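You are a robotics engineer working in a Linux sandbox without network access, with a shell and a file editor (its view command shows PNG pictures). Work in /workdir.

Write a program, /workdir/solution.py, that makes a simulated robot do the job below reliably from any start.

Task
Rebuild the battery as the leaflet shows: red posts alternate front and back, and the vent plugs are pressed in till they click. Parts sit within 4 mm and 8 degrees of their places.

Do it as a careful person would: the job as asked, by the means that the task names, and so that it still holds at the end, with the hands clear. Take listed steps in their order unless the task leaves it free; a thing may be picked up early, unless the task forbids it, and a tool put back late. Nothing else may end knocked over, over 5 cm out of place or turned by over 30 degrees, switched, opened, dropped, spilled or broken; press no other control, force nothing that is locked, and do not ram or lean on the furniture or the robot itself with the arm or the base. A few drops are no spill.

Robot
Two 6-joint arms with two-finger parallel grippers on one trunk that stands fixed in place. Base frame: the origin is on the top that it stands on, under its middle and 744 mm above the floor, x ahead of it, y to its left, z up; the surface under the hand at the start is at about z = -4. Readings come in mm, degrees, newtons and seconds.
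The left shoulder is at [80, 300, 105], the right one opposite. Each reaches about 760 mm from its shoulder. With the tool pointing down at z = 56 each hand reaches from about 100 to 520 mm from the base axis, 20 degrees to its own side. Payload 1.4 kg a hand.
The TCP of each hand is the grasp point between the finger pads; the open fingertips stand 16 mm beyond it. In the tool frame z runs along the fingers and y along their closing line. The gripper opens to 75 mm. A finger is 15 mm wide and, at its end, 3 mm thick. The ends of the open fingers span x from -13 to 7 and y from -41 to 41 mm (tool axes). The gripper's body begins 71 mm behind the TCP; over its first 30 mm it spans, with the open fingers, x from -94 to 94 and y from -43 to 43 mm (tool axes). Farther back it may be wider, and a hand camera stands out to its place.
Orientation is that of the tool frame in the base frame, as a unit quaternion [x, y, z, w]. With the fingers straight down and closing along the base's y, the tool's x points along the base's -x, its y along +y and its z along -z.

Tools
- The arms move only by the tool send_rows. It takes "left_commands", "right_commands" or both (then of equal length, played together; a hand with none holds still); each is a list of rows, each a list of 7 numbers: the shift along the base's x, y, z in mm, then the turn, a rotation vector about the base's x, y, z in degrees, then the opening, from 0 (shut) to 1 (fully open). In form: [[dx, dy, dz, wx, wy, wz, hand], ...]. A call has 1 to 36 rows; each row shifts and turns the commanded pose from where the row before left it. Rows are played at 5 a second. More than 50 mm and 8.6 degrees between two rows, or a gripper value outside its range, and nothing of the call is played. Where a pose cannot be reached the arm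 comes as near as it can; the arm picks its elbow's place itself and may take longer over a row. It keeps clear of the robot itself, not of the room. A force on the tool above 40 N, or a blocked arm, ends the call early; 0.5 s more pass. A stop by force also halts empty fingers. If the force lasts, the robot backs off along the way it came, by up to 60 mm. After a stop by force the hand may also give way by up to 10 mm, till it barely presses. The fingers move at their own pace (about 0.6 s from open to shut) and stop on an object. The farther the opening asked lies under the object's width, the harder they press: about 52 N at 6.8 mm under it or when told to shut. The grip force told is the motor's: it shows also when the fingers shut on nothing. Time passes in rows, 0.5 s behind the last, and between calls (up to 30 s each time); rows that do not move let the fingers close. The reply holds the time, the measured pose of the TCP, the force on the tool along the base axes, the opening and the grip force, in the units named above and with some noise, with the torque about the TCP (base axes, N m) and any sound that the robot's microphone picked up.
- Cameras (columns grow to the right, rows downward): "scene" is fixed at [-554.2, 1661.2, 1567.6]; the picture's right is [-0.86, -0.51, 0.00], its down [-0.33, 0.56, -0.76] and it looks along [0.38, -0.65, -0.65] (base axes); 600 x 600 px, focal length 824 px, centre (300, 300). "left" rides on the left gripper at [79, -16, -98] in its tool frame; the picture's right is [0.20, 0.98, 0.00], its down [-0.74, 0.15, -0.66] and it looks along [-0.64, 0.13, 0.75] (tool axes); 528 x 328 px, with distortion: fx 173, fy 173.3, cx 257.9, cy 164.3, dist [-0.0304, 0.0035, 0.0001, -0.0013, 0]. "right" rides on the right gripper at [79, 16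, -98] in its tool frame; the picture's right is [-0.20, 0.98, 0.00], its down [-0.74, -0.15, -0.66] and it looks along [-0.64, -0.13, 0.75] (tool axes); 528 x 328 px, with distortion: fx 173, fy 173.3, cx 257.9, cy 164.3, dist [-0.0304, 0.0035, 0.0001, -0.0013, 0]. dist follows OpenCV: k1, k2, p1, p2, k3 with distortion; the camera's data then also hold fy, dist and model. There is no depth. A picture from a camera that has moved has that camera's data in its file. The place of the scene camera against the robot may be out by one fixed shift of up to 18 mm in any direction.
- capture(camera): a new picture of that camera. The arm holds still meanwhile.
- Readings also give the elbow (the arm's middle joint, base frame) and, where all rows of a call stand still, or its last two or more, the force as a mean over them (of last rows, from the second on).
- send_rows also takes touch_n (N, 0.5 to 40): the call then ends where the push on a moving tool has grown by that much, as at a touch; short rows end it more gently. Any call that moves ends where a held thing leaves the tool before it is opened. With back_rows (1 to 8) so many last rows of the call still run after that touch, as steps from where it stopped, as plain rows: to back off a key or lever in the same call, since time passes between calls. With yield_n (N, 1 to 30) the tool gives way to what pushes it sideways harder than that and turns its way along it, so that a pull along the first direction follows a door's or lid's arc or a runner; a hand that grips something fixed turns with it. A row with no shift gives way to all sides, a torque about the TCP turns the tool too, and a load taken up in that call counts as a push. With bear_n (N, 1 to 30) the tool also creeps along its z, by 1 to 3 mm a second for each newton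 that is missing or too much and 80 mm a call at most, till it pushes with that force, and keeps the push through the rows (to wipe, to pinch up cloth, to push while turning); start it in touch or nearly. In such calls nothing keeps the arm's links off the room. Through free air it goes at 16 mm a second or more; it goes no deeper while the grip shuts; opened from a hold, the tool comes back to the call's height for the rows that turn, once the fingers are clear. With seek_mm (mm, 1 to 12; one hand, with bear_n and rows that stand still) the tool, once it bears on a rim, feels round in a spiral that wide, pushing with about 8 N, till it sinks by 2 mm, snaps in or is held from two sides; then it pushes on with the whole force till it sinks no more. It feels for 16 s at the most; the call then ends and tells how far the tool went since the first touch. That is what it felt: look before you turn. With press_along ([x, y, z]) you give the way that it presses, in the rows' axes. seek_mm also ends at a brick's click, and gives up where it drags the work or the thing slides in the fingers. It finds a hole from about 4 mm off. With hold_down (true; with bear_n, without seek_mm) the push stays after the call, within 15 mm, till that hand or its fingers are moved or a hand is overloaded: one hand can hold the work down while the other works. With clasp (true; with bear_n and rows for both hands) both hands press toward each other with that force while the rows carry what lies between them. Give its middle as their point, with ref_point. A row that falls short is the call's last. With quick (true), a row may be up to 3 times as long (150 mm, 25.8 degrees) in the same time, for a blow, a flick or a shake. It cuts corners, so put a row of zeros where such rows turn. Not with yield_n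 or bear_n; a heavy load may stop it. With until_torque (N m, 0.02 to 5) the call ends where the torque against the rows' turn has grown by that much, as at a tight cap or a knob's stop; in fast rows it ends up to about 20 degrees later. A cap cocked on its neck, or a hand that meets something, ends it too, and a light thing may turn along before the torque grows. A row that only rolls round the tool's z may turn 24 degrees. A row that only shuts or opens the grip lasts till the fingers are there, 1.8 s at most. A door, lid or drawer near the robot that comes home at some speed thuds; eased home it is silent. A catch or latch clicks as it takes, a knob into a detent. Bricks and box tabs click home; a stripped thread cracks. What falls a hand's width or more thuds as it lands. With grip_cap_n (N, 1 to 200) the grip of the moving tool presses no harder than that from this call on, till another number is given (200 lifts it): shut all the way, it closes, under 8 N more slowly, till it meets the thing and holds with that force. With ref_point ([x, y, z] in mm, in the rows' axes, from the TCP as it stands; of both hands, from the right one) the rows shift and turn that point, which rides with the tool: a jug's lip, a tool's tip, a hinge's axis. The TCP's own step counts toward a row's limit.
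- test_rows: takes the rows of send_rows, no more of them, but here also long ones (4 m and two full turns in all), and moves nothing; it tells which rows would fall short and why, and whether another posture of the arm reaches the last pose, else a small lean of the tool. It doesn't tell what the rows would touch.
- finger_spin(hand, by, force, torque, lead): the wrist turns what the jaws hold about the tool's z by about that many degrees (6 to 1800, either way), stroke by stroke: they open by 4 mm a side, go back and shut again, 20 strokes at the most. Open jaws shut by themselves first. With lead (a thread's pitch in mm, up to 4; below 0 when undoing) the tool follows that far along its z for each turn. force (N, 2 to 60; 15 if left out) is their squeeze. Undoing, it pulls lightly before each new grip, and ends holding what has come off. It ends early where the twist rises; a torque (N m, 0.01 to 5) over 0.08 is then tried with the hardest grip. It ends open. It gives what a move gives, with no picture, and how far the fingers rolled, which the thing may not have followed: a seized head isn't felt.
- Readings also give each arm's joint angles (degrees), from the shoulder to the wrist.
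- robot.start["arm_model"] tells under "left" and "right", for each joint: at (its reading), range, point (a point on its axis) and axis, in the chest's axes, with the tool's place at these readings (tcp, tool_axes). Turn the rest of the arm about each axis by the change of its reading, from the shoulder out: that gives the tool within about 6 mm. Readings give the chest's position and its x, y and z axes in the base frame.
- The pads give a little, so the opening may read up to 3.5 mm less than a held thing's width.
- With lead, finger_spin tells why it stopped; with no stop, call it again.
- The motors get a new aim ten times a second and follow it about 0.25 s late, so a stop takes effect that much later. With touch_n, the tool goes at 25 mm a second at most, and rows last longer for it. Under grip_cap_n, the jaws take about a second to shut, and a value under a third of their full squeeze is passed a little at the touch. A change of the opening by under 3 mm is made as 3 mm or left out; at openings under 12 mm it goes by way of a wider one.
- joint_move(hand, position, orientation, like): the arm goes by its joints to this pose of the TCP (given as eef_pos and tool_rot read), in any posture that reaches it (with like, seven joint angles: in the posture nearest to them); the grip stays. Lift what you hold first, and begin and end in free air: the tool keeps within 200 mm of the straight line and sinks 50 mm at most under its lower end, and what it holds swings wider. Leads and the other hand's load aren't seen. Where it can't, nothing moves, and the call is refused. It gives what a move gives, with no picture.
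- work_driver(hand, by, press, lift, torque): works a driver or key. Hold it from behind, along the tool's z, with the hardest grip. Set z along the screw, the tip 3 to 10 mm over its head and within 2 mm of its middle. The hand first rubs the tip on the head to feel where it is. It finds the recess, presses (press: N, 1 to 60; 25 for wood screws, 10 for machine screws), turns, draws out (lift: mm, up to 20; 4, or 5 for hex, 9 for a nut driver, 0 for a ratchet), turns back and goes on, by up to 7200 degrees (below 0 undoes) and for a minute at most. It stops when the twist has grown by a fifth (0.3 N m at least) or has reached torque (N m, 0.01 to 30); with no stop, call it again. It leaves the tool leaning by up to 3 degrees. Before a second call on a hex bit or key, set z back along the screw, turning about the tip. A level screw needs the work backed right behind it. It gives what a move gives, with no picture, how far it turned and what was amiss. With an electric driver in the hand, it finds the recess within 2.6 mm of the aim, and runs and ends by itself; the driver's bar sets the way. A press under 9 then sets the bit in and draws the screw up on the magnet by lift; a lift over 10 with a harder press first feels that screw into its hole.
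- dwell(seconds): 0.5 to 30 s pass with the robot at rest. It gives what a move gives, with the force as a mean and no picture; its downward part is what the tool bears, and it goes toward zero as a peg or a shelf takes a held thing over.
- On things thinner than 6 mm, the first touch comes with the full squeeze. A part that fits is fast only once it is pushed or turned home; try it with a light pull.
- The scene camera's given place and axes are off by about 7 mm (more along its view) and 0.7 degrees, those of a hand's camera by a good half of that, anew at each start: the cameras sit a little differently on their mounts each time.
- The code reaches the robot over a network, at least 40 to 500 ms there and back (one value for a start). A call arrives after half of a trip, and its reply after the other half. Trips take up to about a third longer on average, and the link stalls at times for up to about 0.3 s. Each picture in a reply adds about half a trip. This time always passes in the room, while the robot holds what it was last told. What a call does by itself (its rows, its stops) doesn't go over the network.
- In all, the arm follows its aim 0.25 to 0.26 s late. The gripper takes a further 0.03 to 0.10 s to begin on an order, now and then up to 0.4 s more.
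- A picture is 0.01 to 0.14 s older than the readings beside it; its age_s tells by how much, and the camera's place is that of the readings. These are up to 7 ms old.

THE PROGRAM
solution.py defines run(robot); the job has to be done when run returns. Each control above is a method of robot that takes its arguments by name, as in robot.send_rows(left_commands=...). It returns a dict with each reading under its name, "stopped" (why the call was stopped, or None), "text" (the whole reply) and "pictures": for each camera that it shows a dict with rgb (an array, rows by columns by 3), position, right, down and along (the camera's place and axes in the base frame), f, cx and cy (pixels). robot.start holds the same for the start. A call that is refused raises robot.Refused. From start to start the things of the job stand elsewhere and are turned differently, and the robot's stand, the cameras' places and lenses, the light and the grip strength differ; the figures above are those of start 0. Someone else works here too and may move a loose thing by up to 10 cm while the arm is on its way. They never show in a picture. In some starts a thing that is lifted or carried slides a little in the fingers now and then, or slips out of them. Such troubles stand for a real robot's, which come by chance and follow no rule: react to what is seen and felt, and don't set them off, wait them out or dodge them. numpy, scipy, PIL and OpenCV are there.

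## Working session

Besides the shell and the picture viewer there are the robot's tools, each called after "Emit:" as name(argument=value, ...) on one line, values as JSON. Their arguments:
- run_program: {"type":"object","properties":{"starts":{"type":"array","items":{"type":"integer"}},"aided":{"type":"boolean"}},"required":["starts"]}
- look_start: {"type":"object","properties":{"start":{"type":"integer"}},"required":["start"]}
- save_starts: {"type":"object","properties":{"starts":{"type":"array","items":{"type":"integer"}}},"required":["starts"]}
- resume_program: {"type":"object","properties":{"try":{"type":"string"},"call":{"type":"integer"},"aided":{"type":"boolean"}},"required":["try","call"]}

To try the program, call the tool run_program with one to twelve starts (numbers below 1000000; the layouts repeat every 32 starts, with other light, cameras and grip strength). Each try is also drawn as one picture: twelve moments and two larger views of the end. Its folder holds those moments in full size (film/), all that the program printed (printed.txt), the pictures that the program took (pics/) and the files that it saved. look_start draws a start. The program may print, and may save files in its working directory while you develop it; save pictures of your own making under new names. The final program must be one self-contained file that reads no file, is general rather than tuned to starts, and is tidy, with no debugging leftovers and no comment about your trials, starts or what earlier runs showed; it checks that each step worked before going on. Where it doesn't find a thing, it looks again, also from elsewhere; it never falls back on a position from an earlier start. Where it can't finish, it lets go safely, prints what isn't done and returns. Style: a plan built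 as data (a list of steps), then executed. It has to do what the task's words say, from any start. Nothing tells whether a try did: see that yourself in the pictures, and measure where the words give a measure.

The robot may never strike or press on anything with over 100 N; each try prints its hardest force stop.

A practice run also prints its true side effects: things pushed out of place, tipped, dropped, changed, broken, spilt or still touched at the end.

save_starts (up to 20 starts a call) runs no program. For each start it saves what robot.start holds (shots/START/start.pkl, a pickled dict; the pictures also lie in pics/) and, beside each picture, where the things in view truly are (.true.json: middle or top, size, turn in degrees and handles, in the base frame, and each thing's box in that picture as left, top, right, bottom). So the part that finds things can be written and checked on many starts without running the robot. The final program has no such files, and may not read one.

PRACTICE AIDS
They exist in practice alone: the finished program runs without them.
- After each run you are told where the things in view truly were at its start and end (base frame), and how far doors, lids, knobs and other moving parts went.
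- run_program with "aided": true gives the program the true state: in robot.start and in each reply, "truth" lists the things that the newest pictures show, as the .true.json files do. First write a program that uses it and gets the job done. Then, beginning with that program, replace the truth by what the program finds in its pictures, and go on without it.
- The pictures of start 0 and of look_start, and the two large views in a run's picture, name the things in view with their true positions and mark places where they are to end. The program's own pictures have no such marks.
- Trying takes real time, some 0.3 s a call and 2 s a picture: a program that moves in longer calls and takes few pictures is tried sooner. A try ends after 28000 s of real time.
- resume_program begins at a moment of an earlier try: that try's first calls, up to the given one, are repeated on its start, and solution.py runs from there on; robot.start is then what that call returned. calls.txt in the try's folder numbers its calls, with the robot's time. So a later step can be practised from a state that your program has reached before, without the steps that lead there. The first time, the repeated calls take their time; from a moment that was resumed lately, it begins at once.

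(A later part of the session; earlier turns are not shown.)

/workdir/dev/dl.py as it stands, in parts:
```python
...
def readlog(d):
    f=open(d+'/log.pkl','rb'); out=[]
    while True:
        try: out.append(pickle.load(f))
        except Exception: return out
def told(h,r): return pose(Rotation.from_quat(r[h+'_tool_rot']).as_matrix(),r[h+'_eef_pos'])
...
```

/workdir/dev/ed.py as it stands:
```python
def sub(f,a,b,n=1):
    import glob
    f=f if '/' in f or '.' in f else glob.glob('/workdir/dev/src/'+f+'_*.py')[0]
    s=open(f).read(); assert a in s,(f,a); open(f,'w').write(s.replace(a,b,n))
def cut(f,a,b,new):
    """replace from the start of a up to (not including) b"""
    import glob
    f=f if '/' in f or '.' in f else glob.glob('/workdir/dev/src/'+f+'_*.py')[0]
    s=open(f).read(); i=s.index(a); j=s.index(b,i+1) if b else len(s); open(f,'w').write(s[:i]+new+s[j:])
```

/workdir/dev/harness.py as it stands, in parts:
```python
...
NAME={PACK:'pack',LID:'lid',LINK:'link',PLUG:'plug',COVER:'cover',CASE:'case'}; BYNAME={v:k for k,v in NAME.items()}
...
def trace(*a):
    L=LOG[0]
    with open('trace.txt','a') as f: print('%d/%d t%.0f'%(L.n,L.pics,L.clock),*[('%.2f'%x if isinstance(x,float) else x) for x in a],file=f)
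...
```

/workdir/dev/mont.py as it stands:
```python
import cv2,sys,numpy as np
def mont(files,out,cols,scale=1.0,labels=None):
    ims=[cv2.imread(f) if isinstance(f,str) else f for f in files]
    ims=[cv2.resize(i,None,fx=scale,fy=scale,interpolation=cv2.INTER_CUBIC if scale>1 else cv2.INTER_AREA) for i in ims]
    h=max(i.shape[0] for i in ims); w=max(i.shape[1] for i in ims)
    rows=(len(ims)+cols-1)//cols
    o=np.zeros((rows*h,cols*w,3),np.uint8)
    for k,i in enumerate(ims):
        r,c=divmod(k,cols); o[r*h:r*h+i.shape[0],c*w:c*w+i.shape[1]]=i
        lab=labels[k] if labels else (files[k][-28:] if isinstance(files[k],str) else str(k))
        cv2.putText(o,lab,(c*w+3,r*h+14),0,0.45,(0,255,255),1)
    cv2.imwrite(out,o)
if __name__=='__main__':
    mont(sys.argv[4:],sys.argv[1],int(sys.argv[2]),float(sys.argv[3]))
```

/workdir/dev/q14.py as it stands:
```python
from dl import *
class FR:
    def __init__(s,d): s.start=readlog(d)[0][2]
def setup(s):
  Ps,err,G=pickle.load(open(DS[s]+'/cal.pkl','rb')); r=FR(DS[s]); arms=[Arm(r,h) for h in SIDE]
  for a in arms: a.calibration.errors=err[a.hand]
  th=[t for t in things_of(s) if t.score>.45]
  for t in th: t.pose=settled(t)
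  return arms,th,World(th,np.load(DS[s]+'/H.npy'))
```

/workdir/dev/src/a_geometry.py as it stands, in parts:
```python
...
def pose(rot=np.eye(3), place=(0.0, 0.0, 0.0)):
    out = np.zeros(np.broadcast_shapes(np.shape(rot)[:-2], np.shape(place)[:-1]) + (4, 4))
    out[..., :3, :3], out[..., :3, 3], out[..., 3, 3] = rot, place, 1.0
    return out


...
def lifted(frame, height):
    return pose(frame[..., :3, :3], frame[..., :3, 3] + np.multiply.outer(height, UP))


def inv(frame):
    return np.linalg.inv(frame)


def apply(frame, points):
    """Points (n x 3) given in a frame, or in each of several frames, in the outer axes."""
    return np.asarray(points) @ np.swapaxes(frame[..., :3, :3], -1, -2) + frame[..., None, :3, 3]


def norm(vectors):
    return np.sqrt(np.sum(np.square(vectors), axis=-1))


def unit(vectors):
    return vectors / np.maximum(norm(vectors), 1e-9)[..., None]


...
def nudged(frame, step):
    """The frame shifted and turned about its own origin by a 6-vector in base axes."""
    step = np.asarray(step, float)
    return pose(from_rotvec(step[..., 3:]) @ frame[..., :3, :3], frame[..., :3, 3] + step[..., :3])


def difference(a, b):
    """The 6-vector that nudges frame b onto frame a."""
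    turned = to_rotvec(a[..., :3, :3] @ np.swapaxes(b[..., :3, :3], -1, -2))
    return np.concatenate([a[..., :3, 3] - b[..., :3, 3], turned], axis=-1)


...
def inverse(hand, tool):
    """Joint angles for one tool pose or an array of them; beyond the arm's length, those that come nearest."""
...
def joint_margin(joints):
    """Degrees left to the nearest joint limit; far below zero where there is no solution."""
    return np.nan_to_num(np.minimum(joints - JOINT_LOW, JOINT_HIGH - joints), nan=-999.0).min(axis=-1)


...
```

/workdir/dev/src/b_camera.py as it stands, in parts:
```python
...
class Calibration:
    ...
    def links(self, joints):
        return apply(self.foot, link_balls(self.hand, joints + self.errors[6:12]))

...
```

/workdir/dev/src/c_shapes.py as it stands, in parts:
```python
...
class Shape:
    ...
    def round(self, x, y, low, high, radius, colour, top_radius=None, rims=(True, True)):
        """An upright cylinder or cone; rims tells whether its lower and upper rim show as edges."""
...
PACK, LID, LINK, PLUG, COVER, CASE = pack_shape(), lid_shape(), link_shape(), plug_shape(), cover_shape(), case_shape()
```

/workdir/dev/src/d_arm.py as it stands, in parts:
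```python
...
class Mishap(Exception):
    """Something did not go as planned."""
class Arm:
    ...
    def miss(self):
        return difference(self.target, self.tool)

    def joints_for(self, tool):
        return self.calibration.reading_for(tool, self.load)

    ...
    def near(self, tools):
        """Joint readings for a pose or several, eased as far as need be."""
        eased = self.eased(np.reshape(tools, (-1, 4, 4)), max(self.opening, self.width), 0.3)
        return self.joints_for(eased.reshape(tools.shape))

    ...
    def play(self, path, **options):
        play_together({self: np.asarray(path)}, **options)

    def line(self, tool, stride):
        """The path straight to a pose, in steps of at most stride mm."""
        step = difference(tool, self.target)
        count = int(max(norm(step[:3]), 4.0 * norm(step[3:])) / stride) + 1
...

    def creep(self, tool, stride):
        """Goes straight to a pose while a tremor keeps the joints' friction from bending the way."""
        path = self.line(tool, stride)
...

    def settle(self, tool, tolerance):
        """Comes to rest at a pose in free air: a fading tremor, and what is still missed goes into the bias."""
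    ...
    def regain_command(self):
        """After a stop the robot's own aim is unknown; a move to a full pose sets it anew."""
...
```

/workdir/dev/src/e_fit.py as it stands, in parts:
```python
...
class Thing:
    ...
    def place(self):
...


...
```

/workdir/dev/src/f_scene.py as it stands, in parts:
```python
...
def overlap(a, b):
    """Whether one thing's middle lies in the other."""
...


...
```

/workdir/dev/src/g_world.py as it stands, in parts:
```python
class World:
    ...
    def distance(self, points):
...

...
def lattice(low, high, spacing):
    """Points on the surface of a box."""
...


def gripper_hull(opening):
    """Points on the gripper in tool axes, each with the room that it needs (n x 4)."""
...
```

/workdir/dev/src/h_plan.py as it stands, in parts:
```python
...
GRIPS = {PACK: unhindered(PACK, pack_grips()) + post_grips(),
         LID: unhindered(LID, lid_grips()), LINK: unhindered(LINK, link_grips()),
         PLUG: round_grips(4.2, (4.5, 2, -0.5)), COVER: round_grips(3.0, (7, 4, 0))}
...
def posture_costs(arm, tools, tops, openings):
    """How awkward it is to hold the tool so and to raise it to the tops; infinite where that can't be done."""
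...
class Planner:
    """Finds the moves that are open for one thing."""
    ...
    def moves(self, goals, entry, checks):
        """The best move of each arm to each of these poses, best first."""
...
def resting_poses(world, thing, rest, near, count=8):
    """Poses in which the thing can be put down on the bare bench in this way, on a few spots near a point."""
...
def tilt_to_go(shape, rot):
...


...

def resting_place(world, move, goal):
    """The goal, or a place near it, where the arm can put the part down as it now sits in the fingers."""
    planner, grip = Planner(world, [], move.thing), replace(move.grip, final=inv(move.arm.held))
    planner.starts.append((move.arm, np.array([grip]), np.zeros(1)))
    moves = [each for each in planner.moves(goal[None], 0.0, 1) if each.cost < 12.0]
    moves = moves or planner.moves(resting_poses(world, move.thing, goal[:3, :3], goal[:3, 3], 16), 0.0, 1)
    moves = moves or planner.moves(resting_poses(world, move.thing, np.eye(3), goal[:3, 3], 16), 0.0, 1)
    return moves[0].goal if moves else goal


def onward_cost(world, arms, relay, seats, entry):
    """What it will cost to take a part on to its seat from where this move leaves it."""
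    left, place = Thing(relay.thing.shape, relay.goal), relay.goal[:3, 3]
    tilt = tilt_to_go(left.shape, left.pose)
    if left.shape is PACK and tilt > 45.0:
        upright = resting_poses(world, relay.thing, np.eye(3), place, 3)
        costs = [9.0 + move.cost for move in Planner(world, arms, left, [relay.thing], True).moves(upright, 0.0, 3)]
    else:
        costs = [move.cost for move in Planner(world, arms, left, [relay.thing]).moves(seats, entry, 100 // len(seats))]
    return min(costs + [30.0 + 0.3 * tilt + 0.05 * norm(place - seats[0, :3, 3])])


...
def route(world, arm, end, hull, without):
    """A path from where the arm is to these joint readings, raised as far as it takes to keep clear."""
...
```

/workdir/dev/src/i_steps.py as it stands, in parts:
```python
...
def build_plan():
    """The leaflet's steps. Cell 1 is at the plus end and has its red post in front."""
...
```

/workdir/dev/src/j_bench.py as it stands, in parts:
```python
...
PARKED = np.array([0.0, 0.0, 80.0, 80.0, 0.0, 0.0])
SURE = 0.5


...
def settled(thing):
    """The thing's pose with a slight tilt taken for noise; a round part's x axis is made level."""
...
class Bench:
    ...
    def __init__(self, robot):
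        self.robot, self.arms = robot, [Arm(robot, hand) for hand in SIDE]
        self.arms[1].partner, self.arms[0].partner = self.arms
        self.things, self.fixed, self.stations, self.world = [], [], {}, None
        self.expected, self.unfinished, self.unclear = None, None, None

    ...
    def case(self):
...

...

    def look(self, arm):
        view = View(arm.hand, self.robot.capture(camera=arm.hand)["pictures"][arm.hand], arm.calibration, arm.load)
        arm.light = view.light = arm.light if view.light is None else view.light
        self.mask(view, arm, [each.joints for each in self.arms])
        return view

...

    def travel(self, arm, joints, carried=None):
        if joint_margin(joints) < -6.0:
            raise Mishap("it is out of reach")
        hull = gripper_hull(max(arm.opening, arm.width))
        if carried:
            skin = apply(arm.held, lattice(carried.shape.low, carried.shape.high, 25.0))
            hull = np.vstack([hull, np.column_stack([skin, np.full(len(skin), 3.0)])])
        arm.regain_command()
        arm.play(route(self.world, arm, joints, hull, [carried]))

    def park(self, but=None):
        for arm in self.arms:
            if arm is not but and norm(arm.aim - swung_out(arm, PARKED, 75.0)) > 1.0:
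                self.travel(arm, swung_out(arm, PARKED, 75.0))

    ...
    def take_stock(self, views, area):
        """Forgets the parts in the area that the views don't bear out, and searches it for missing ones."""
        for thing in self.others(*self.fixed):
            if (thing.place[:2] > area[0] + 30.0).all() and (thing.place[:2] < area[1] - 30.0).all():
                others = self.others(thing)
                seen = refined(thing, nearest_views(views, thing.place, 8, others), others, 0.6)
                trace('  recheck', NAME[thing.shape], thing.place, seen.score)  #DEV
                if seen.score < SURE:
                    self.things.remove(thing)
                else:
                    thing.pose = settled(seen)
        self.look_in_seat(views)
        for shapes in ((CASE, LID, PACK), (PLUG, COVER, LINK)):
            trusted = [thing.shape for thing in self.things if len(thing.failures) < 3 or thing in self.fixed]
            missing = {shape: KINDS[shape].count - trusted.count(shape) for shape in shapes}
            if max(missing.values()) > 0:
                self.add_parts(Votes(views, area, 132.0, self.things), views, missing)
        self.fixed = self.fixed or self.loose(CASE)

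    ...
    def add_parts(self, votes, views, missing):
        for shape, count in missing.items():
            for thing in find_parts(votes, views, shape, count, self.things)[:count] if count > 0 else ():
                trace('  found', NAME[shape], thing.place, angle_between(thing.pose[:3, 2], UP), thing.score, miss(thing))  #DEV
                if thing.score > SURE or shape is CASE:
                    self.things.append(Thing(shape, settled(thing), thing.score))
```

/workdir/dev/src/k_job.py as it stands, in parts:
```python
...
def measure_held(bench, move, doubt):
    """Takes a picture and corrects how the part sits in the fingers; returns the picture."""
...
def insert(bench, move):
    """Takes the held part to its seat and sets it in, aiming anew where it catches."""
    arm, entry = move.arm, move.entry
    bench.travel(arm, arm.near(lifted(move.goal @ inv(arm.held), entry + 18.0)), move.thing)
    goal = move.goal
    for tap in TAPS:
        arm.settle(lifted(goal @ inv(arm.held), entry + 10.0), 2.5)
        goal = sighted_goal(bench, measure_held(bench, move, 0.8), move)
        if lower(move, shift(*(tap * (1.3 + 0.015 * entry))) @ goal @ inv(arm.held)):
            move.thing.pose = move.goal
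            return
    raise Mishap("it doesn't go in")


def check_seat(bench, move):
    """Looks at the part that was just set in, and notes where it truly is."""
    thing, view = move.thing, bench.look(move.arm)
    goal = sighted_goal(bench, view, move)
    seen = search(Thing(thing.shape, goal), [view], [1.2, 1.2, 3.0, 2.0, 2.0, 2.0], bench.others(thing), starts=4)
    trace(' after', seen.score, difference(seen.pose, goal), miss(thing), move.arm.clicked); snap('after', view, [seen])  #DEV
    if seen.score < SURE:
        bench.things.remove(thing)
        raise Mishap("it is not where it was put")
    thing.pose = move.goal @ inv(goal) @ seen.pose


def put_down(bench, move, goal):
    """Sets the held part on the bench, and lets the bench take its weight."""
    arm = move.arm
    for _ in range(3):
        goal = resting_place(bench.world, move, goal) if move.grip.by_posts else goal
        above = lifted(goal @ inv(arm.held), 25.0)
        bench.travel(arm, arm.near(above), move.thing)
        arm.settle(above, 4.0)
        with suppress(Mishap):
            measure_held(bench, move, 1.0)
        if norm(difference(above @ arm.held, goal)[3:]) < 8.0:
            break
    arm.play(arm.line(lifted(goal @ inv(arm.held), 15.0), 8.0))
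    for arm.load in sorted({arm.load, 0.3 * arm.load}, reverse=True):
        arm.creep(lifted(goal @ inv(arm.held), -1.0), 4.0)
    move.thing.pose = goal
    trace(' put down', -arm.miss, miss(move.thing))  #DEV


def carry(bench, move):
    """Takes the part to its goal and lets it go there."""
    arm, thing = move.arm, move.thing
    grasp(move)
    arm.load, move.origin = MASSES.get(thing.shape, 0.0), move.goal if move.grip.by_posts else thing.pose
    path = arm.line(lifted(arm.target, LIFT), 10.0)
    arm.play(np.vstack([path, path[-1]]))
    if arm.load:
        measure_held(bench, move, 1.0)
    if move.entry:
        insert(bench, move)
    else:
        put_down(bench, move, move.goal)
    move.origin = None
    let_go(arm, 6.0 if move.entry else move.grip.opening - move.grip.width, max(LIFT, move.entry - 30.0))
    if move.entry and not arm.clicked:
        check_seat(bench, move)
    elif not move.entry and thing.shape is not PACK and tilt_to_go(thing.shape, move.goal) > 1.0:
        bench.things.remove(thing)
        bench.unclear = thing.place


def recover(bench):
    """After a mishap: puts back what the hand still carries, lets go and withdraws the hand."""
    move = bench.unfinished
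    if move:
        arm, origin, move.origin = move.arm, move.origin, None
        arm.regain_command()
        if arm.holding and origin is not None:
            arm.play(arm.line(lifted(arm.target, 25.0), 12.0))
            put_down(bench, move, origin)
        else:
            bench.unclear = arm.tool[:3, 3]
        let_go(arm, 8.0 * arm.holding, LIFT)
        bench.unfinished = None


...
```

```bash
cd /workdir/runs; for s in 1 3 5 7 11 19 22 31; do echo "#### $s"; grep -v "settle\|TEXT\|recheck\|lowered\| base \|at grasp\| look " 021_start$s/trace.txt | grep "^[0-9]" | cut -c1-140 | head -24; done
```

```text
#### 1
1/0 t3 == plate pack of cell 3 left [562.4 645.2  26.6] w59 tilt 55>40 27.85 posts part 74>90
4/1 t10 == plate pack of cell 3 left [559.3 644.6  27.7] w61 tilt 47>29 21.02 posts part 72>90
10/2 t22  width 62.90 [ 0.4  1.4  0.1  0.3 -0.3  0.2] 58.10
12/3 t24  held 0.72 [  1.0   0.8   7.3  -0.7 -18.2  -0.1] T[0.3 0.6 0.4] t52/52 62.70
15/4 t32  held 0.72 [  2.5  -0.1   3.7   1.2 -11.7   0.2] T[0.1 0.7 0.0] t79/78 58.50
18/5 t38  held 0.72 [ 0.0  0.0  0.1  0.1 -0.2  0.0] T[ 0.5  1.2 -0.1] t91/90 58.50
21/5 t44  put down [ 2.0  1.0  2.8  0.1 -0.7 -0.3] T[ 2.0 -0.1  1.6] t91/90
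23/5 t47 == plate pack of cell 3 left [190.0 420.0  11.4] w9 tilt 30>59 23.84 posts part 90>0
28/6 t58  width 8.50 [ 0.5  0.6  0.1 -0.1 -0.0  0.0] 58.30
30/7 t59  held 0.69 [-3.7 -0.2  3.8  5.3 -2.5  3.0] T[ 1.8 -0.5  1.2] t88/87 8.50
33/8 t68  held 0.77 [ 0.4 -0.2 -0.2 -0.2 -0.7 -0.0] T[1.2 2.3 2.8] t2/1 8.50
36/8 t74  put down [-0.4 -1.2  0.2 -0.3  0.1  0.0] T[ 1.6 -0.5  0.2] t0/0
38/8 t76 == plate pack of cell 3 left [210.0 500.0  54.8] w23 tilt 10>10 4.09 SEAT part 0>0
43/9 t88  width 23.80 [ 0.3 -0.4 -1.2 -0.2  0.1  0.3] 58.40
45/10 t90  held 0.71 [ 0.1  0.8 -1.1  0.3  0.0 -0.2] T[ 0.4  0.2 -0.3] t0/0 23.80
48/11 t99  held 0.67 [-0.2 -0.1  0.4  0.2  0.0  0.0] T[-0.1 -1.7  0.3] t0/0 23.80
56/12 t115  after 0.80 [ 0.3  0.3  1.2 -0.3  0.7  0.0] T[0.9 1.1 0.5] t0/0 False
#### 3
#### 5
1/0 t3 == plate pack of cell 3 left [423.7 289.3  11.7] w9 tilt 30>29 18.94 posts part 89>90
8/1 t18  width 8.50 [ 0.0 -0.3  0.1 -0.1 -0.1 -0.0] 52.10
10/2 t20  held 0.75 [ 3.5  0.7 10.9 -8.7 -9.1  4.4] T[ 1.1 -0.2  0.8] t81/81 8.60
15/3 t34  held 0.36 [ -8.0  10.3  41.3 -49.1 -42.2  -0.1] T[ 14.1 -27.2   4.0] t18/38 8.60
18/3 t42  put down [  7.7 -40.1  71.1 -13.7  -2.2   0.2] 
19/3 t43 MISHAP stopped in row 2 (left hand): the force on the tool passed its limit at 50 N (the readings are from after the stop)
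53/17 t105   found pack [ 181.8 -194.4   18.0] 91.42 0.63 T[-0.2 -0.1 -0.0] t90/91
53/17 t105 == plate pack of cell 3 right [ 181.8 -194.4   18.0] w59 tilt 23>70 16.65 posts part 91>0
59/18 t127  width 58.60 [-0.1 -0.3  1.1  0.2  0.2 -0.0] 52.20
61/19 t129  held 0.70 [-2.7  0.0  5.1  0.0 -8.8  0.1] T[-0.9 -1.6  0.6] t83/83 58.60
64/20 t137  held 0.73 [-0.1 -0.1  0.8  0.8 -1.2  0.2] T[2.8 2.7 4.6] t2/1 58.60
67/20 t143  put down [-0.0 -1.8 -1.2 -0.8  0.2  0.3] T[1.0 0.6 0.2] t1/0
69/20 t146 == plate pack of cell 3 left [170.0   0.0  54.8] w23 tilt 10>9 4.09 SEAT part 0>0
76/21 t167  width 23.80 [ 0.1  0.2 -0.0 -0.1 -0.1 -0.1] 52.30
78/22 t168  held 0.73 [-1.0  0.7  0.1  0.3 -0.5  0.1] T[-1.5 -0.2  0.5] t1/0 23.80
81/23 t175  held 0.67 [ 0.7 -0.0 -0.2 -0.0  0.5 -0.0] T[-0.4 -1.4  0.7] t1/0 23.80
88/24 t189  after 0.82 [-0.3  0.5  0.4 -0.3 -0.4  0.0] T[-1.5  1.4  0.5] t0/0 False
#### 7
1/0 t4 == plate pack of cell 3 right [477.4 -46.7  21.1] w59 tilt 39>29 14.63 posts part 80>90
8/1 t20  width 58.40 [-0.4  0.6  1.2 -0.0 -0.1  0.0] 50.60
10/2 t22  held 0.63 [  2.6   0.6   8.9   0.8 -11.4  -0.6] T[-0.4  0.1 -0.9] t69/69 58.40
11/2 t29 MISHAP stopped in row 27 (right hand): the force on the tool passed its limit at 63 N (the readings are from after the stop)
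44/16 t81 == plate pack of cell 3 right [480.8 -44.8  31.9] w59 tilt 30>10 14.10 posts part 69>90
47/17 t92 MISHAP it is not where it was
78/31 t150   found pack [ 531.1 -168.0   43.4] 90.26 0.31 
#### 11
1/0 t4 == plate pack of cell 3 left [564.7 624.9  27.8] w9 tilt 51>33 59.10 posts part 71>90
9/1 t21  width 8.60 [ 1.2 -0.4 -0.2  0.0 -0.1  0.2] 54.30
11/2 t23  held 0.78 [  7.5   0.7  10.6   6.4 -12.4  -2.5] T[4.2 2.7 1.9] t60/60 8.60
15/3 t36  held 0.76 [ -1.2   0.1  14.5   0.5 -19.2  -0.1] T[-1.4  0.4  0.6] t71/71 8.60
20/4 t45  held 0.71 [ -1.8   0.1  14.4   0.0 -17.8  -0.3] T[1.0 0.5 1.4] t74/73 8.60
26/5 t64  held 0.69 [ -6.5   0.2  13.5  11.5 -13.8   5.6] T[ 2.4 -1.1  1.4] t79/78 8.30
29/5 t73  put down [-1.4 -5.1  1.6 -1.0  0.0 -0.7] T[-0.3 -6.1  0.6] t90/90
31/5 t76 == plate pack of cell 3 left [190.0 540.0  11.4] w59 tilt 20>70 16.42 posts part 90>0
33/6 t79 == plate pack of cell 3 left [189.0 534.5  12.2] w59 tilt 19>70 16.19 posts part 89>0
39/7 t90  width 58.30 [-0.4 -0.0  0.2  0.1 -0.1  0.1] 54.20
41/8 t91  held 0.74 [-3.0  1.4  5.7  0.8 -9.4  0.4] T[ 0.4 -0.4 -0.7] t82/81 58.30
44/9 t99  held 0.76 [-0.3  0.1  1.0 -0.7 -0.7 -0.6] T[2.0 1.1 2.8] t1/1 58.30
47/9 t104  put down [ 1.4 -0.1 -0.6 -0.2 -0.4 -0.4] T[ 3.5 -0.1  0.2] t0/0
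49/9 t107 == plate pack of cell 3 left [270.0 520.0  54.8] w23 tilt 10>10 4.09 SEAT part 0>0
55/10 t120  width 23.80 [ 0.3  0.2 -0.9  0.2 -0.1 -0.1] 54.30
57/11 t121  held 0.69 [-0.1  0.9 -1.0  0.1 -0.4  0.1] T[ 0.2  1.3 -0.3] t1/0 23.80
61/12 t130  held 0.67 [ 0.5  0.2 -0.2 -0.4  0.3  0.2] T[ 1.1 -1.3  0.2] t0/0 23.80
69/13 t145  after 0.79 [-0.2 -0.2  0.8 -0.4  0.5 -0.5] T[-0.2 -0.2  0.5] t0/0 False
#### 19
1/0 t3 == plate pack of cell 3 left [459.9 748.4  22.6] w61 tilt 49>40 31.72 posts part 80>90
4/1 t11 == plate pack of cell 3 left [456.0 747.2  22.3] w59 tilt 52>40 21.11 posts part 77>90
11/2 t26  width 58.30 [ 1.1  0.3  1.6  0.3 -0.1 -0.1] 50.50
13/3 t28  held 0.68 [  6.4  -0.8   8.6   0.6 -12.6  -2.1] T[2.6 2.3 2.0] t65/65 58.30
14/3 t30 MISHAP stopped in row 5 (left hand): the held thing left the tool
43/15 t73   found link [428.0 853.2  16.9] 95.54 0.50 
43/15 t73 == plate pack of cell 3 left [462.3 751.1  28.2] w9 tilt 46>29 20.74 posts part 74>90
47/16 t91 MISHAP it is not where it was
77/30 t136   found link [493.3 819.7  13.7] 90.13 0.47 
77/30 t136 == plate pack of cell 3 left [463.8 755.2  23.6] w61 tilt 53>40 62.50 posts part 77>90
81/31 t155 == plate pack of cell 3 left [461.1 751.5  23.7] w61 tilt 51>40 52.06 posts part 78>90
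89/32 t172  width 58.30 [ 1.8  2.5  2.4  0.8 -0.5 -0.2] 49.70
91/33 t174  held 0.66 [ 0.4  1.5 -2.0  1.2  0.0  0.3] T[1.4 1.4 1.0] t80/80 58.30
94/34 t182  held 0.65 [ 0.4  0.3  0.1 -0.2 -0.5  0.1] T[0.6 1.1 0.5] t88/89 58.30
97/34 t188  put down [-1.6  1.1  2.1  0.5  0.4  0.1] T[-0.4  2.4  1.6] t89/90
99/34 t191 == plate pack of cell 3 left [290.0 620.0  11.4] w59 tilt 40>50 15.21 posts part 90>0
107/35 t214  width 58.30 [-0.1 -0.1  1.0 -0.1 -0.2  0.2] 49.90
109/36 t216  held 0.66 [ 0.8  0.9 -0.9 -0.3 -0.7  0.2] T[ 1.5 -1.6  0.0] t90/90 58.30
112/37 t224  held 0.79 [ 0.3 -0.1  0.9 -0.0  0.9  0.3] T[-0.5  3.0  3.2] t2/1 58.30
115/37 t230  put down [ 0.8 -1.0 -0.3  0.3  0.3 -0.0] T[-0.3  1.6  0.2] t0/0
#### 22
1/0 t3 == plate pack of cell 3 left [348.0   7.4  12.6] w61 tilt 40>40 19.15 posts part 90>90
8/1 t20  width 62.60 [ 0.2 -0.3  1.6 -0.1  0.0  0.0] 55.30
10/2 t21  held 0.71 [  1.3   1.1   6.0  -0.5 -17.0  -0.3] T[-0.2 -0.1  1.3] t73/73 62.60
15/3 t39  held 0.71 [  1.9  -0.2   8.6   1.8 -22.5   0.2] T[ 0.1  1.7 -0.1] t68/67 58.60
18/4 t44  held 0.72 [-0.2 -0.1  4.4  0.3 -6.5 -0.1] T[ 1.8  1.0 -1.1] t83/83 58.60
21/4 t50  put down [ 0.3  0.2  4.7  0.4  0.2 -0.3] T[1.0 0.6 2.6] t90/90
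23/4 t52 == plate pack of cell 3 left [130.0 620.0  11.4] w59 tilt 40>50 13.21 posts part 90>0
31/5 t73  width 58.40 [ 0.7  0.7 -0.6 -0.2 -0.0  0.1] 54.90
33/6 t74  held 0.69 [1.3 1.0 3.8 0.7 5.3 0.2] T[ 3.5 -0.1  0.1] t86/84 58.40
38/7 t88  held 0.82 [ 0.4 -0.3 -0.1  0.3  0.3  0.1] T[ 1.4 -1.2  1.2] t1/0 58.40
41/7 t94  put down [-0.3  0.0  1.0  0.2 -0.4 -0.1] T[0.3 0.4 0.2] t0/0
43/7 t96 == plate pack of cell 3 right [290.0  20.0  54.8] w23 tilt 10>9 5.36 SEAT part 0>0
50/8 t114  width 23.80 [-0.2 -0.8 -0.6 -0.1  0.1 -0.2] 54.90
52/9 t116  held 0.63 [-0.4 -0.5 -0.2 -0.2 -0.0  0.2] T[-0.3 -0.2  0.9] t0/0 23.80
55/10 t121  held 0.69 [ 0.3  0.0 -0.1  0.0  0.2  0.0] T[ 0.2 -0.9  1.5] t0/0 23.80
63/11 t136  after 0.82 [-0.4  0.6 -0.0  0.2  0.2  0.9] T[-2.4  0.1  0.5] t0/0 False
#### 31
1/0 t2 == plate pack of cell 3 left [358.3 614.5  28.4] w9 tilt 7>75 24.84 posts part 69>0
4/1 t10 == plate pack of cell 3 left [357.0 617.3  27.7] w9 tilt 2>75 28.74 posts part 72>0
9/2 t19  width 8.40 [ 0.7 -0.0  1.2  0.1 -0.1  0.0] 55.20
11/3 t21  held 0.74 [ -4.2   0.8  11.8 -10.4 -10.3  -3.2] T[ 1.2 -1.2  0.5] t60/60 8.40
14/4 t29  held 0.71 [-14.0   3.7  16.9 -18.4 -17.1 -12.6] T[3.6 1.2 4.8] t18/17 8.40
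17/5 t35  held 0.71 [-0.0 -0.3 -0.1 -0.4 -0.3 -0.5] T[2.0 0.9 3.5] t1/0 8.40
20/5 t40  put down [-0.5  3.0 -0.3  0.6  0.4  0.0] T[-0.4  4.3  1.2] t0/0
22/5 t42 == plate pack of cell 3 left [210.0 100.0  54.8] w23 tilt 10>9 4.09 SEAT part 0>0
29/6 t57  width 23.80 [-0.4  0.9  0.5  0.2  0.2  0.1] 54.50
30/6 t58 MISHAP stopped in row 5 (left hand): the held thing left the tool
64/20 t113 == plate pack of cell 3 left [210.4 105.7  54.6] w23 tilt 15>14 11.18 SEAT part 0>0
72/21 t139  width 23.80 [-0.5  0.8  1.0  0.1  0.2  0.2] 55.80
74/22 t141  held 0.68 [-2.1  0.4  1.3  0.3  0.2  0.0] T[0.1 4.9 2.5] t1/1 23.80
77/23 t148  held 0.66 [-0.1  0.1  0.3 -0.1  0.2 -0.2] T[-2.8 -0.3  2.8] t0/0 23.80
85/24 t164  after 0.69 [-0.4 -0.1  0.1 -0.8  0.5 -0.9] T[-0.3  0.1  0.5] t0/0 Falsegrep: 021_start3/trace.txt: No such file or directory
```

View /workdir/runs/021_start7/film.png

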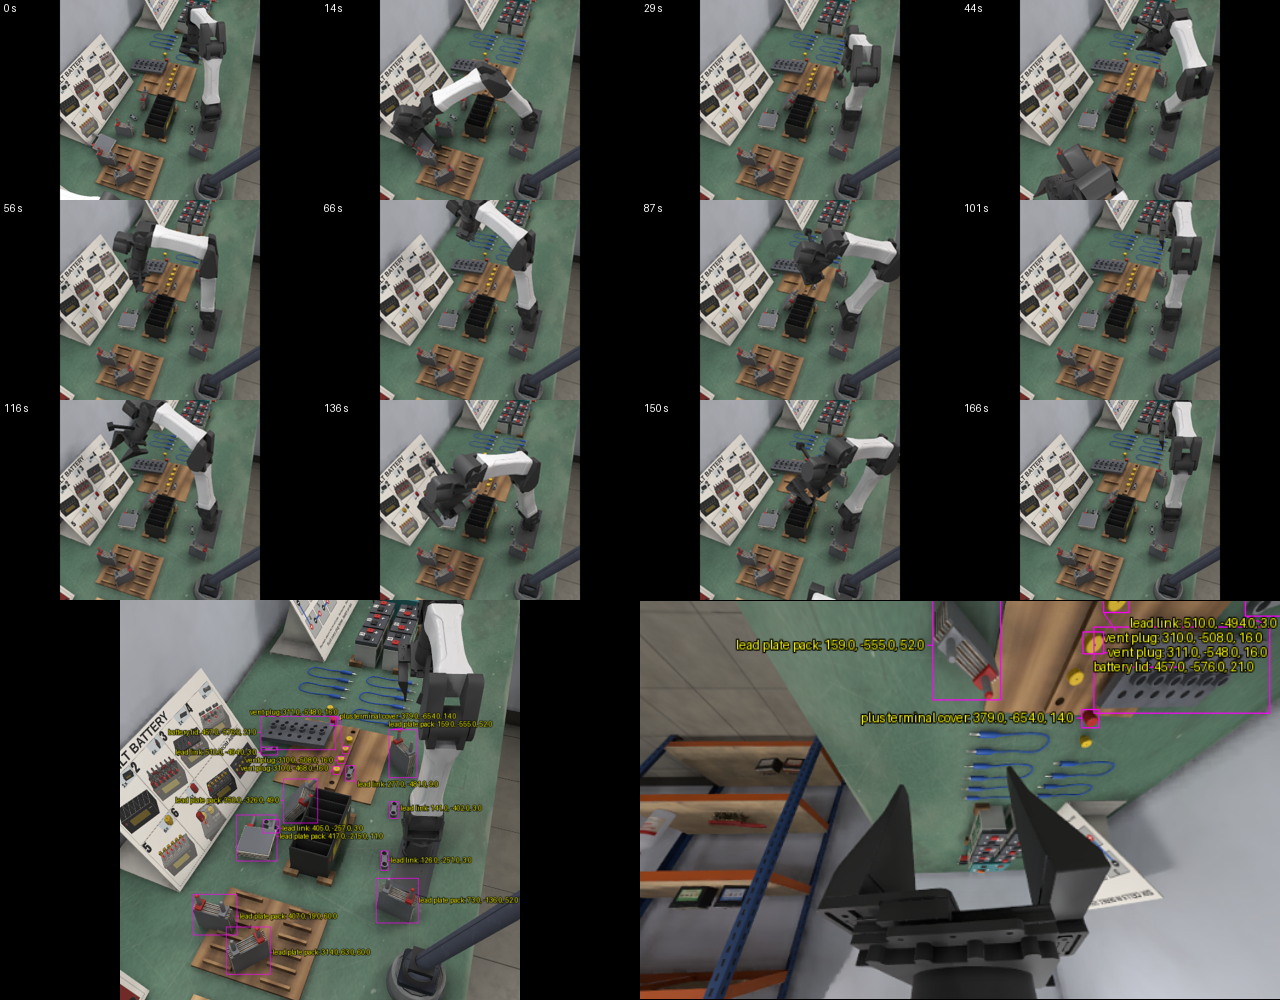

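```bash
cd /workdir/dev; cat q17.py; cat sn.py; grep -n "def readlog" -A8 dl.py
```

```text
exec(open('/workdir/dev/dl.py').read())
d='/workdir/runs/'+sys.argv[1]; h=sys.argv[2]; lo,hi=map(int,sys.argv[3:5])
L=readlog(d); cmd=told(h,L[0][2])
for i,(n,kw,r) in enumerate(L):
    if n=='send_rows':
        for row in kw.get(h+'_commands',[]): cmd=nudged(cmd,row[:6])
    if n=='joint_move' and kw['hand']==h: cmd=pose(Rotation.from_quat(kw['orientation']).as_matrix(),kw['position'])
    if n in('send_rows','joint_move'):
        if lo<=i<hi: print(i,n[:4],len(kw.get(h+'_commands',[])),told(h,r)[:3,3].round(0),'told-cmd',difference(told(h,r),cmd).round(0),jr(h,r).round(0),[l[:400] for l in r['text'].splitlines() if 'short' in l or 'stopped' in l] if len(sys.argv)>5 else '')
        if r.get('stopped'): cmd=told(h,r)
from dl import *
d=glob.glob('/workdir/runs/'+sys.argv[1])[0]; lo,hi=int(sys.argv[2]),int(sys.argv[3]); full=len(sys.argv)>4
f=open(d+'/snaps.pkl','rb'); ims=[];lab=[]
fs=sorted(glob.glob(d+'/pics/*.png'),key=lambda f:int(f.split('/')[-1].split('_')[0])); fs=[f for f in fs if '/000_' not in f]
while True:
    try: tag,n,P,fo,c,di,cl,th=pickle.load(f)
    except EOFError: break
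    if not lo<=n<=hi: continue
    v=View.__new__(View); v.pose,v.focal,v.centre,v.distortion=P,fo,c,di; v.rgb=cv2.imread(fs[n-1])[...,::-1].copy(); v.clear=np.unpackbits(cl).reshape(328,528)
    T=[Thing(BYNAME[a],b,s) for a,b,s in th]
    ims.append(overlay(v,T,600,False) if full else overlay(v,T,300,pad=22)); lab.append('%d %s '%(n,tag)+' '.join('%.2f'%t.score for t in T[:2]))
mont(ims,'/workdir/view/a.png',3 if full else 6,1,lab)
47:def readlog(d):
48-    f=open(d+'/log.pkl','rb'); out=[]
49-    while True:
50-        try: out.append(pickle.load(f))
51-        except Exception: return out
52-def told(h,r): return pose(Rotation.from_quat(r[h+'_tool_rot']).as_matrix(),r[h+'_eef_pos'])
53-def jr(h,r):
54-    j,s=r[h+'_joint angles'],SIDE[h]; return np.array([-s*j[0],j[1],j[3],j[4],s*(j[5]-90),s*j[6]])
55-def loadrun(d,most=9999):
```

```bash
cd /workdir/dev; cat > q31.py <<'EOF'
exec(open('/workdir/dev/dl.py').read())
d='/workdir/runs/'+sys.argv[1]; h=sys.argv[2]; lo,hi=map(int,sys.argv[3:5])
L=readlog(d); cmd=told(h,L[0][2])
for i,(n,kw,r) in enumerate(L):
    if n=='send_rows':
        for k,row in enumerate(kw.get(h+'_commands',[])):
            cmd=nudged(cmd,row[:6])
            if lo<=i<hi: print(i,k,cmd[:3,3].round(0),'z',cmd[:3,2].round(1),inverse(h,cmd).round(0))
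    if n=='joint_move' and kw['hand']==h: cmd=pose(Rotation.from_quat(kw['orientation']).as_matrix(),kw['position'])
    if n in('send_rows','joint_move') and r.get('stopped'): cmd=told(h,r)
EOF
python3 q31.py 021_start7 right 11 12
```

```text
11 0 [523. -37. 117.] z [ 0.7  0.  -0.7] [ 34.  30.  76.  32. -23. -29.]
11 1 [522. -38. 140.] z [ 0.7  0.  -0.7] [ 34.  30.  72.  37. -23. -29.]
11 2 [495. -46. 155.] z [ 0.7  0.1 -0.7] [ 34.  25.  73.  43. -20. -29.]
11 3 [468. -54. 170.] z [ 0.6  0.1 -0.8] [ 34.  21.  75.  48. -17. -30.]
11 4 [440. -64. 183.] z [ 0.6  0.1 -0.8] [ 34.  17.  76.  53. -14. -30.]
11 5 [411. -73. 194.] z [ 0.5  0.1 -0.8] [ 34.  13.  78.  58. -11. -30.]
11 6 [382. -84. 205.] z [ 0.5  0.2 -0.9] [ 34.   9.  79.  63.  -9. -30.]
11 7 [ 398. -121.  203.] z [ 0.5  0.1 -0.9] [ 28.   8.  81.  63.  -8. -29.]
11 8 [ 409. -159.  202.] z [ 0.5  0.1 -0.9] [ 22.   7.  82.  63.  -8. -28.]
11 9 [ 417. -198.  200.] z [ 0.5  0.  -0.9] [ 16.   6.  83.  63.  -7. -27.]
11 10 [ 420. -238.  198.] z [ 0.5 -0.  -0.9] [ 10.   5.  85.  63.  -7. -26.]
11 11 [ 418. -278.  196.] z [ 0.5 -0.1 -0.9] [  3.   4.  86.  63.  -6. -25.]
11 12 [ 412. -318.  193.] z [ 0.4 -0.1 -0.9] [ -3.   3.  87.  63.  -6. -24.]
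11 13 [ 402. -356.  191.] z [ 0.4 -0.2 -0.9] [-10.   2.  89.  63.  -6. -23.]
11 14 [ 387. -394.  189.] z [ 0.4 -0.2 -0.9] [-16.   1.  90.  63.  -5. -22.]
11 15 [ 368. -429.  186.] z [ 0.4 -0.2 -0.9] [-23.   0.  92.  63.  -5. -21.]
11 16 [ 344. -461.  184.] z [ 0.3 -0.3 -0.9] [-30.  -1.  93.  63.  -4. -20.]
11 17 [ 317. -490.  181.] z [ 0.3 -0.3 -0.9] [-37.  -2.  95.  63.  -4. -19.]
11 18 [ 287. -516.  178.] z [ 0.2 -0.3 -0.9] [-44.  -3.  96.  63.  -3. -18.]
11 19 [ 253. -537.  175.] z [ 0.2 -0.3 -0.9] [-52.  -4.  98.  63.  -3. -17.]
11 20 [ 217. -554.  172.] z [ 0.2 -0.4 -0.9] [-59.  -5. 100.  63.  -2. -16.]
11 21 [ 179. -566.  169.] z [ 0.1 -0.4 -0.9] [-67.  -7. 101.  63.  -2. -15.]
11 22 [ 140. -572.  165.] z [ 0.1 -0.4 -0.9] [-75.  -8. 103.  63.  -1. -14.]
11 23 [ 137. -572.  128.] z [ 0.1 -0.4 -0.9] [-75.  -9. 112.  54.  -2. -14.]
11 24 [ 133. -566.   91.] z [ 0.  -0.4 -0.9] [-75. -10. 122.  46.  -3. -14.]
11 25 [ 127. -555.   56.] z [ 0.  -0.4 -0.9] [-75. -11. 131.  38.  -4. -14.]
11 26 [ 127. -555.   56.] z [ 0.  -0.4 -0.9] [-75. -11. 131.  38.  -4. -14.]
```

```bash
cd /workdir/dev; cat > e3.py <<'EOF'
from ed import *
cut('h','def resting_place','def onward_cost','''def resting_place(world, move, goal):
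    """Where the arm can put a pack down as it now sits in the fingers: upright if it can, and at the goal if it can."""
    planner, grip = Planner(world, [], move.thing), replace(move.grip, final=inv(move.arm.held))
    planner.starts.append((move.arm, np.array([grip]), np.zeros(1)))
    others = np.vstack([resting_poses(world, move.thing, rest, goal[:3, 3], 12) for rest in (np.eye(3), goal[:3, :3])])
    options = [(each.cost + 0.25 * tilt_to_go(PACK, each.goal) + detour, each.goal)
               for goals, detour in ((goal[None], 0.0), (others, 6.0)) for each in planner.moves(goals, 0.0, 1)]
    return min(options, key=lambda option: option[0])[1] if options else goal


''')
cut('k','def put_down','def carry(','''def put_down(bench, move, goal):
    """Sets the held part on the bench, and lets the bench take its weight."""
    arm = move.arm
    for _ in range(3):
        goal = resting_place(bench.world, move, goal) if move.grip.by_posts else goal
        tool = goal @ inv(arm.held)
        above = lifted(tool, max(25.0, (DROOP + 15.0) * move.grip.by_posts - tool[2, 3]))
        bench.travel(arm, arm.near(above), move)
        arm.settle(above, 5.0)
        with suppress(Mishap):
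            measure_held(bench, move, 1.0)
        if norm(difference(above @ arm.held, goal)[3:]) < 8.0 + 0.1 * tilt_to_go(move.thing.shape, goal):
            break
    arm.play(arm.line(lifted(goal @ inv(arm.held), 15.0), 12.0))
    for arm.load in sorted({arm.load, 0.3 * arm.load}, reverse=True):
        arm.creep(lifted(goal @ inv(arm.held), -1.0), 4.0)
    move.thing.pose = goal
    trace(' put down', -arm.miss, miss(move.thing))  #DEV


''')
sub('k','entry + 18.0)), move.thing)','entry + 18.0)), move)')
cut('j','    def travel(','    def park(','''    def travel(self, arm, joints, move=None):
        """Takes the arm to these joint readings, with the part of the move in its hand."""
        if joint_margin(joints) < -6.0:
            raise Mishap("it is out of reach")
        hull = gripper_hull(max(arm.opening, arm.width))
        if move:
            skin = apply(arm.held, lattice(move.thing.shape.low, move.thing.shape.high, 25.0))
            hull = np.vstack([hull, np.insert(skin, 3, 3.0, axis=1)])
        if move and move.grip.by_posts:
            hull = np.vstack([hull, np.insert((DROOP - 10.0) * unit(lattice((-2, -2, -2), (2, 2, 2), 1.0)), 3, 10.0, axis=1)])
        arm.regain_command()
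        arm.play(route(self.world, arm, joints, hull, [move.thing] if move else []))

''')
sub('j','SURE = 0.5\n','SURE = 0.5      # the score from which a part counts as seen\nDROOP = 108.0   # how far below the fingers a pack can hang by its posts\n')
sub('j','''self.things.append(Thing(shape, settled(thing), thing.score))''','''failures = [each for lost in self.lost if lost.shape is shape and overlap(lost, thing) for each in lost.failures]
                    self.things.append(Thing(shape, settled(thing), thing.score, failures[-2:]))''')
sub('j','''                    self.things.remove(thing)
''','''                    self.forget(thing)
''')
sub('j','''    def look(self, arm):''','''    def forget(self, thing):
        if thing in self.things:
            self.things.remove(thing)
            self.lost.append(thing)

    def look(self, arm):''')
sub('j','self.things, self.fixed, self.stations, self.world = [], [], {}, None','self.things, self.fixed, self.lost, self.stations, self.world = [], [], [], {}, None')
sub('k','bench.things.remove(thing)','bench.forget(thing)',9)
sub('k','''            bench.unclear = arm.tool[:3, 3]
''','''            bench.unclear = arm.tool[:3, 3]
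            if norm(bench.unclear[:2] - move.thing.place[:2]) > 100.0 and origin is not None:
                bench.forget(move.thing)
''')
EOF
python3 e3.py; cat q29.py; cat q30.py
```

```text
from q14 import *
for s in map(int,sys.argv[1:]):
    arms,th,W=setup(s); case=th[0]; plan=build_plan()
    packs=[t for t in th if t.shape is PACK]; L=[t for t in packs if lies(t)][0]
    for t,st in zip([t for t in packs if t is not L],plan): t.pose=case.pose@st.seat
    print('==',s,L.place,'axis',L.pose[:3,2],'x',L.pose[:3,0],'case',case.place,heading(case.pose[:3,0]))
    print([(NAME[t.shape],t.place.round()) for t in th if norm((t.place-L.place)[:2])<130 and t is not L])
    ev=np.array([g for g in GRIPS[PACK] if g.hinged]); print(len(ev))
    for a in arms:
        tools=L.pose@np.array([g.tool for g in ev]); op=np.array([g.opening for g in ev]); ok=np.isfinite(posture_costs(a,tools,tools,op))
        g=ev[ok]; tools=tools[ok]; op=op[ok]
        if not len(g): continue
        w=tipped(L)@np.array([x.final for x in g]); tops=a.eased(w,op,1.6); c=posture_costs(a,tools,tops,op); ok=np.isfinite(c)
        c0=crowding_costs(W,a,tools[ok],tools[ok],op[ok],[L]); c1=crowding_costs(W,a,tools[ok],tops[ok],op[ok],[L]);c2=crowding_costs(W,a,tops[ok],tops[ok],op[ok],[L])
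        print(a.hand,len(g),ok.sum(),np.isfinite(c0).sum(),np.isfinite(c1).sum(),np.isfinite(c0+c2).sum())
        tot=c[ok]+np.maximum(c0,c2)+[x.cost for x in g[ok]]
        for k in np.argsort(tot)[:4]: print('  ',g[ok][k].width,tools[ok][k][:3,2],tops[ok][k][:3,2],c[ok][k].round(1),c0[k].round(1),c1[k].round(1),c2[k].round(1))
    P=Planner(W,arms,L,hinged=True); print([(a.hand,len(g),c.min()) for a,g,c in P.starts])
    print([(m.cost.round(),m.goal[:3,3].round()) for m in relays(W,P,case.pose@plan[5].seat)])
from q14 import *
ims=[]
for s in map(int,sys.argv[1:]):
    arms,th,W=setup(s); L=[t for t in th if t.shape is PACK and lies(t)][0]
    vs,cal,G=ds(s)
    for v in nearest_views(vs,L.place,3,[t for t in th if t is not L]): ims.append(overlay(v,[L],400,pad=30))
mont(ims,'/workdir/view/a.png',3,1,['']*len(ims))
```

```bash
cd /workdir/dev; sed -i 's/lies(t)/tilt_to_go(PACK,t.pose)>35/' q29.py q30.py; sed -i 's/g.hinged/g.by_posts/; s/hinged=True/by_posts=True/; s/w=tipped(L)@np.array(\[x.final for x in g\])/w=lifted(tools,LIFT)/' q29.py; python3 q29.py 13; python3 q30.py 13
```

```text
== 13 [491.78 364.76  12.03] axis [-0.67 -0.74 -0.  ] x [ 0. -0. -1.] case [361.82 285.44  90.  ] -99.22814182529548
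[('pack', array([373., 357.,  61.])), ('pack', array([369., 328.,  61.])), ('link', array([441., 290.,   7.]))]
1376
left 193 193 0 0 0
   59.0 [ 0.63  0.7  -0.34] [ 0.63  0.7  -0.34] 7.8 inf inf inf
   59.0 [ 0.58  0.64 -0.5 ] [ 0.58  0.64 -0.5 ] 5.8 inf inf inf
   59.0 [ 0.51  0.57 -0.64] [ 0.51  0.57 -0.64] 4.0 inf inf inf
   59.0 [ 0.43  0.48 -0.77] [ 0.43  0.48 -0.77] 2.6 inf inf inf
right 7 7 0 0 0
   9.0 [ 0.6   0.76 -0.25] [ 0.6   0.76 -0.25] 9.3 inf inf inf
   9.0 [ 0.65  0.72 -0.26] [ 0.65  0.72 -0.26] 10.4 inf inf inf
   9.0 [ 0.6   0.76 -0.25] [ 0.6   0.77 -0.22] 10.2 inf inf inf
   9.0 [ 0.6   0.76 -0.25] [ 0.6   0.76 -0.25] 10.3 inf inf inf
[]
[]
```

View /workdir/view/a.png

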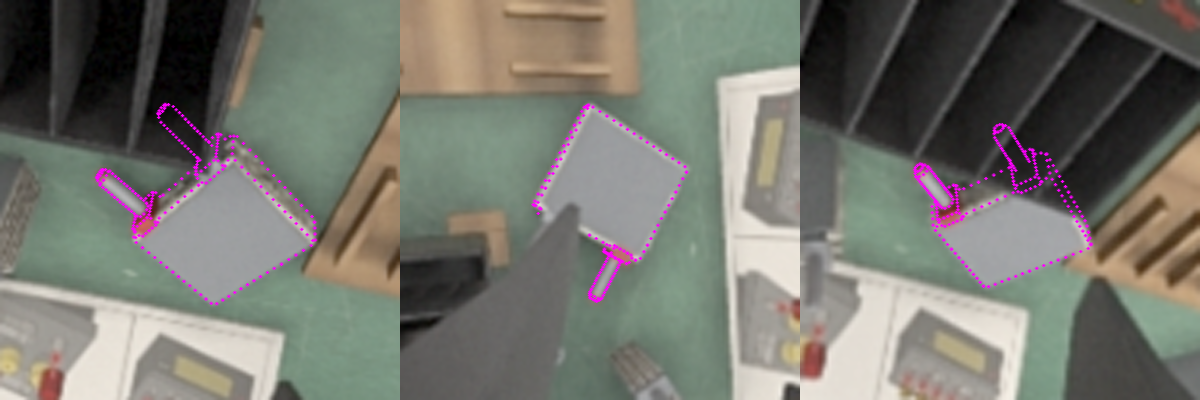

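```bash
cd /workdir/dev; cat > q32.py <<'EOF'
from q14 import *
s=int(sys.argv[1])
arms,th,W=setup(s); case=th[0]; plan=build_plan()
packs=[t for t in th if t.shape is PACK]; L=[t for t in packs if tilt_to_go(PACK,t.pose)>35][0]
for t,st in zip([t for t in packs if t is not L],plan): t.pose=case.pose@st.seat
ev=np.array([g for g in GRIPS[PACK] if g.by_posts]); a=arms[0]
tools=L.pose@np.array([g.tool for g in ev]); op=np.array([g.opening for g in ev]); ok=np.isfinite(posture_costs(a,tools,tools,op)); out=[]
for g,t in zip(ev[ok],tools[ok]):
    h=gripper_hull(g.opening); j=a.joints_for(t); P=np.vstack([apply(t,h[:,:3]),a.calibration.links(j)[10:]]); w=np.append(h[:,3],[48]*9); hh=np.vstack([h[:,:3],np.zeros((9,3))+np.arange(10,19)[:,None]])
    R={'field':W.distance(P)-w,'floor':4*(P[:,2]-w)}
    for k,o in enumerate(th):
        if o is not L: R[NAME[o.shape]+str(k)]=o.shape.distance(apply(inv(o.pose),P))-w
    b=sorted((v.min().round(),k,hh[v.argmin()].round().tolist(),P[v.argmin()].round().tolist()) for k,v in R.items())
    out.append((b[0][0],g.width,t[:3,2].round(2).tolist(),t[:3,0].round(1).tolist(),[(float(x[0]),)+x[1:] for x in b[:2]]))
for o in sorted(out,key=lambda o:-o[0])[:12]: print(o[1:])
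EOF
python3 q32.py 13
```

```text
(59.0, [0.0, -0.0, -1.0], [-0.7, -0.7, -0.0], [(-11.0, 'pack4', [86.0, 17.0, -110.0], [391.0, 279.0, 129.0]), (-11.0, 'pack6', [86.0, 0.0, -110.0], [404.0, 268.0, 129.0])])
(9.0, [-0.01, 0.36, -0.93], [-0.7, -0.7, -0.3], [(-14.0, 'case0', [86.0, 17.0, -110.0], [409.0, 226.0, 103.0]), (-10.0, 'pack7', [86.0, 17.0, -110.0], [409.0, 226.0, 103.0])])
(9.0, [0.01, 0.66, -0.75], [-0.8, -0.5, -0.4], [(-16.0, 'case0', [86.0, 17.0, -110.0], [405.0, 211.0, 70.0]), (-16.0, 'floor', [6.0, -13.0, 14.0], [487.0, 313.0, -3.0])])
(9.0, [0.01, 0.66, -0.75], [-0.8, -0.5, -0.4], [(-18.0, 'case0', [86.0, 17.0, -110.0], [402.0, 207.0, 70.0]), (-16.0, 'floor', [6.0, -13.0, 14.0], [484.0, 309.0, -3.0])])
(9.0, [0.17, 0.19, -0.97], [-0.6, -0.7, -0.3], [(-19.0, 'case0', [8.0, 34.0, -54.0], [403.0, 354.0, 68.0]), (-17.0, 'pack6', [86.0, -17.0, -110.0], [380.0, 253.0, 102.0])])
(9.0, [0.17, 0.19, -0.97], [-0.6, -0.7, -0.3], [(-19.0, 'pack7', [86.0, 17.0, -110.0], [392.0, 242.0, 102.0]), (-16.0, 'pack6', [86.0, 17.0, -110.0], [392.0, 242.0, 102.0])])
(9.0, [-0.01, 0.36, -0.93], [-0.7, -0.7, -0.3], [(-23.0, 'case0', [86.0, -17.0, -110.0], [397.0, 238.0, 94.0]), (-20.0, 'pack7', [86.0, 0.0, -110.0], [384.0, 249.0, 99.0])])
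(9.0, [0.36, 0.02, -0.93], [-0.6, -0.8, -0.3], [(-23.0, 'case0', [86.0, 17.0, -110.0], [338.0, 291.0, 94.0]), (-18.0, 'pack4', [86.0, 17.0, -110.0], [338.0, 291.0, 94.0])])
(9.0, [0.36, 0.02, -0.93], [-0.6, -0.8, -0.3], [(-23.0, 'case0', [86.0, 17.0, -110.0], [375.0, 257.0, 94.0]), (-20.0, 'pack7', [86.0, 0.0, -110.0], [387.0, 246.0, 99.0])])
(61.5, [0.23, 0.25, -0.94], [-0.6, -0.7, -0.3], [(-24.0, 'case0', [86.0, 0.0, -110.0], [390.0, 252.0, 93.0]), (-24.0, 'pack6', [86.0, 17.0, -110.0], [377.0, 264.0, 93.0])])
(61.5, [0.23, 0.25, -0.94], [-0.6, -0.7, -0.3], [(-24.0, 'case0', [86.0, -17.0, -110.0], [400.0, 238.0, 93.0]), (-20.0, 'pack6', [86.0, 17.0, -110.0], [375.0, 261.0, 93.0])])
(59.0, [0.12, 0.13, -0.98], [-0.7, -0.7, -0.2], [(-26.0, 'pack6', [86.0, 17.0, -110.0], [379.0, 265.0, 109.0]), (-17.0, 'pack7', [86.0, 0.0, -110.0], [391.0, 254.0, 109.0])])
```

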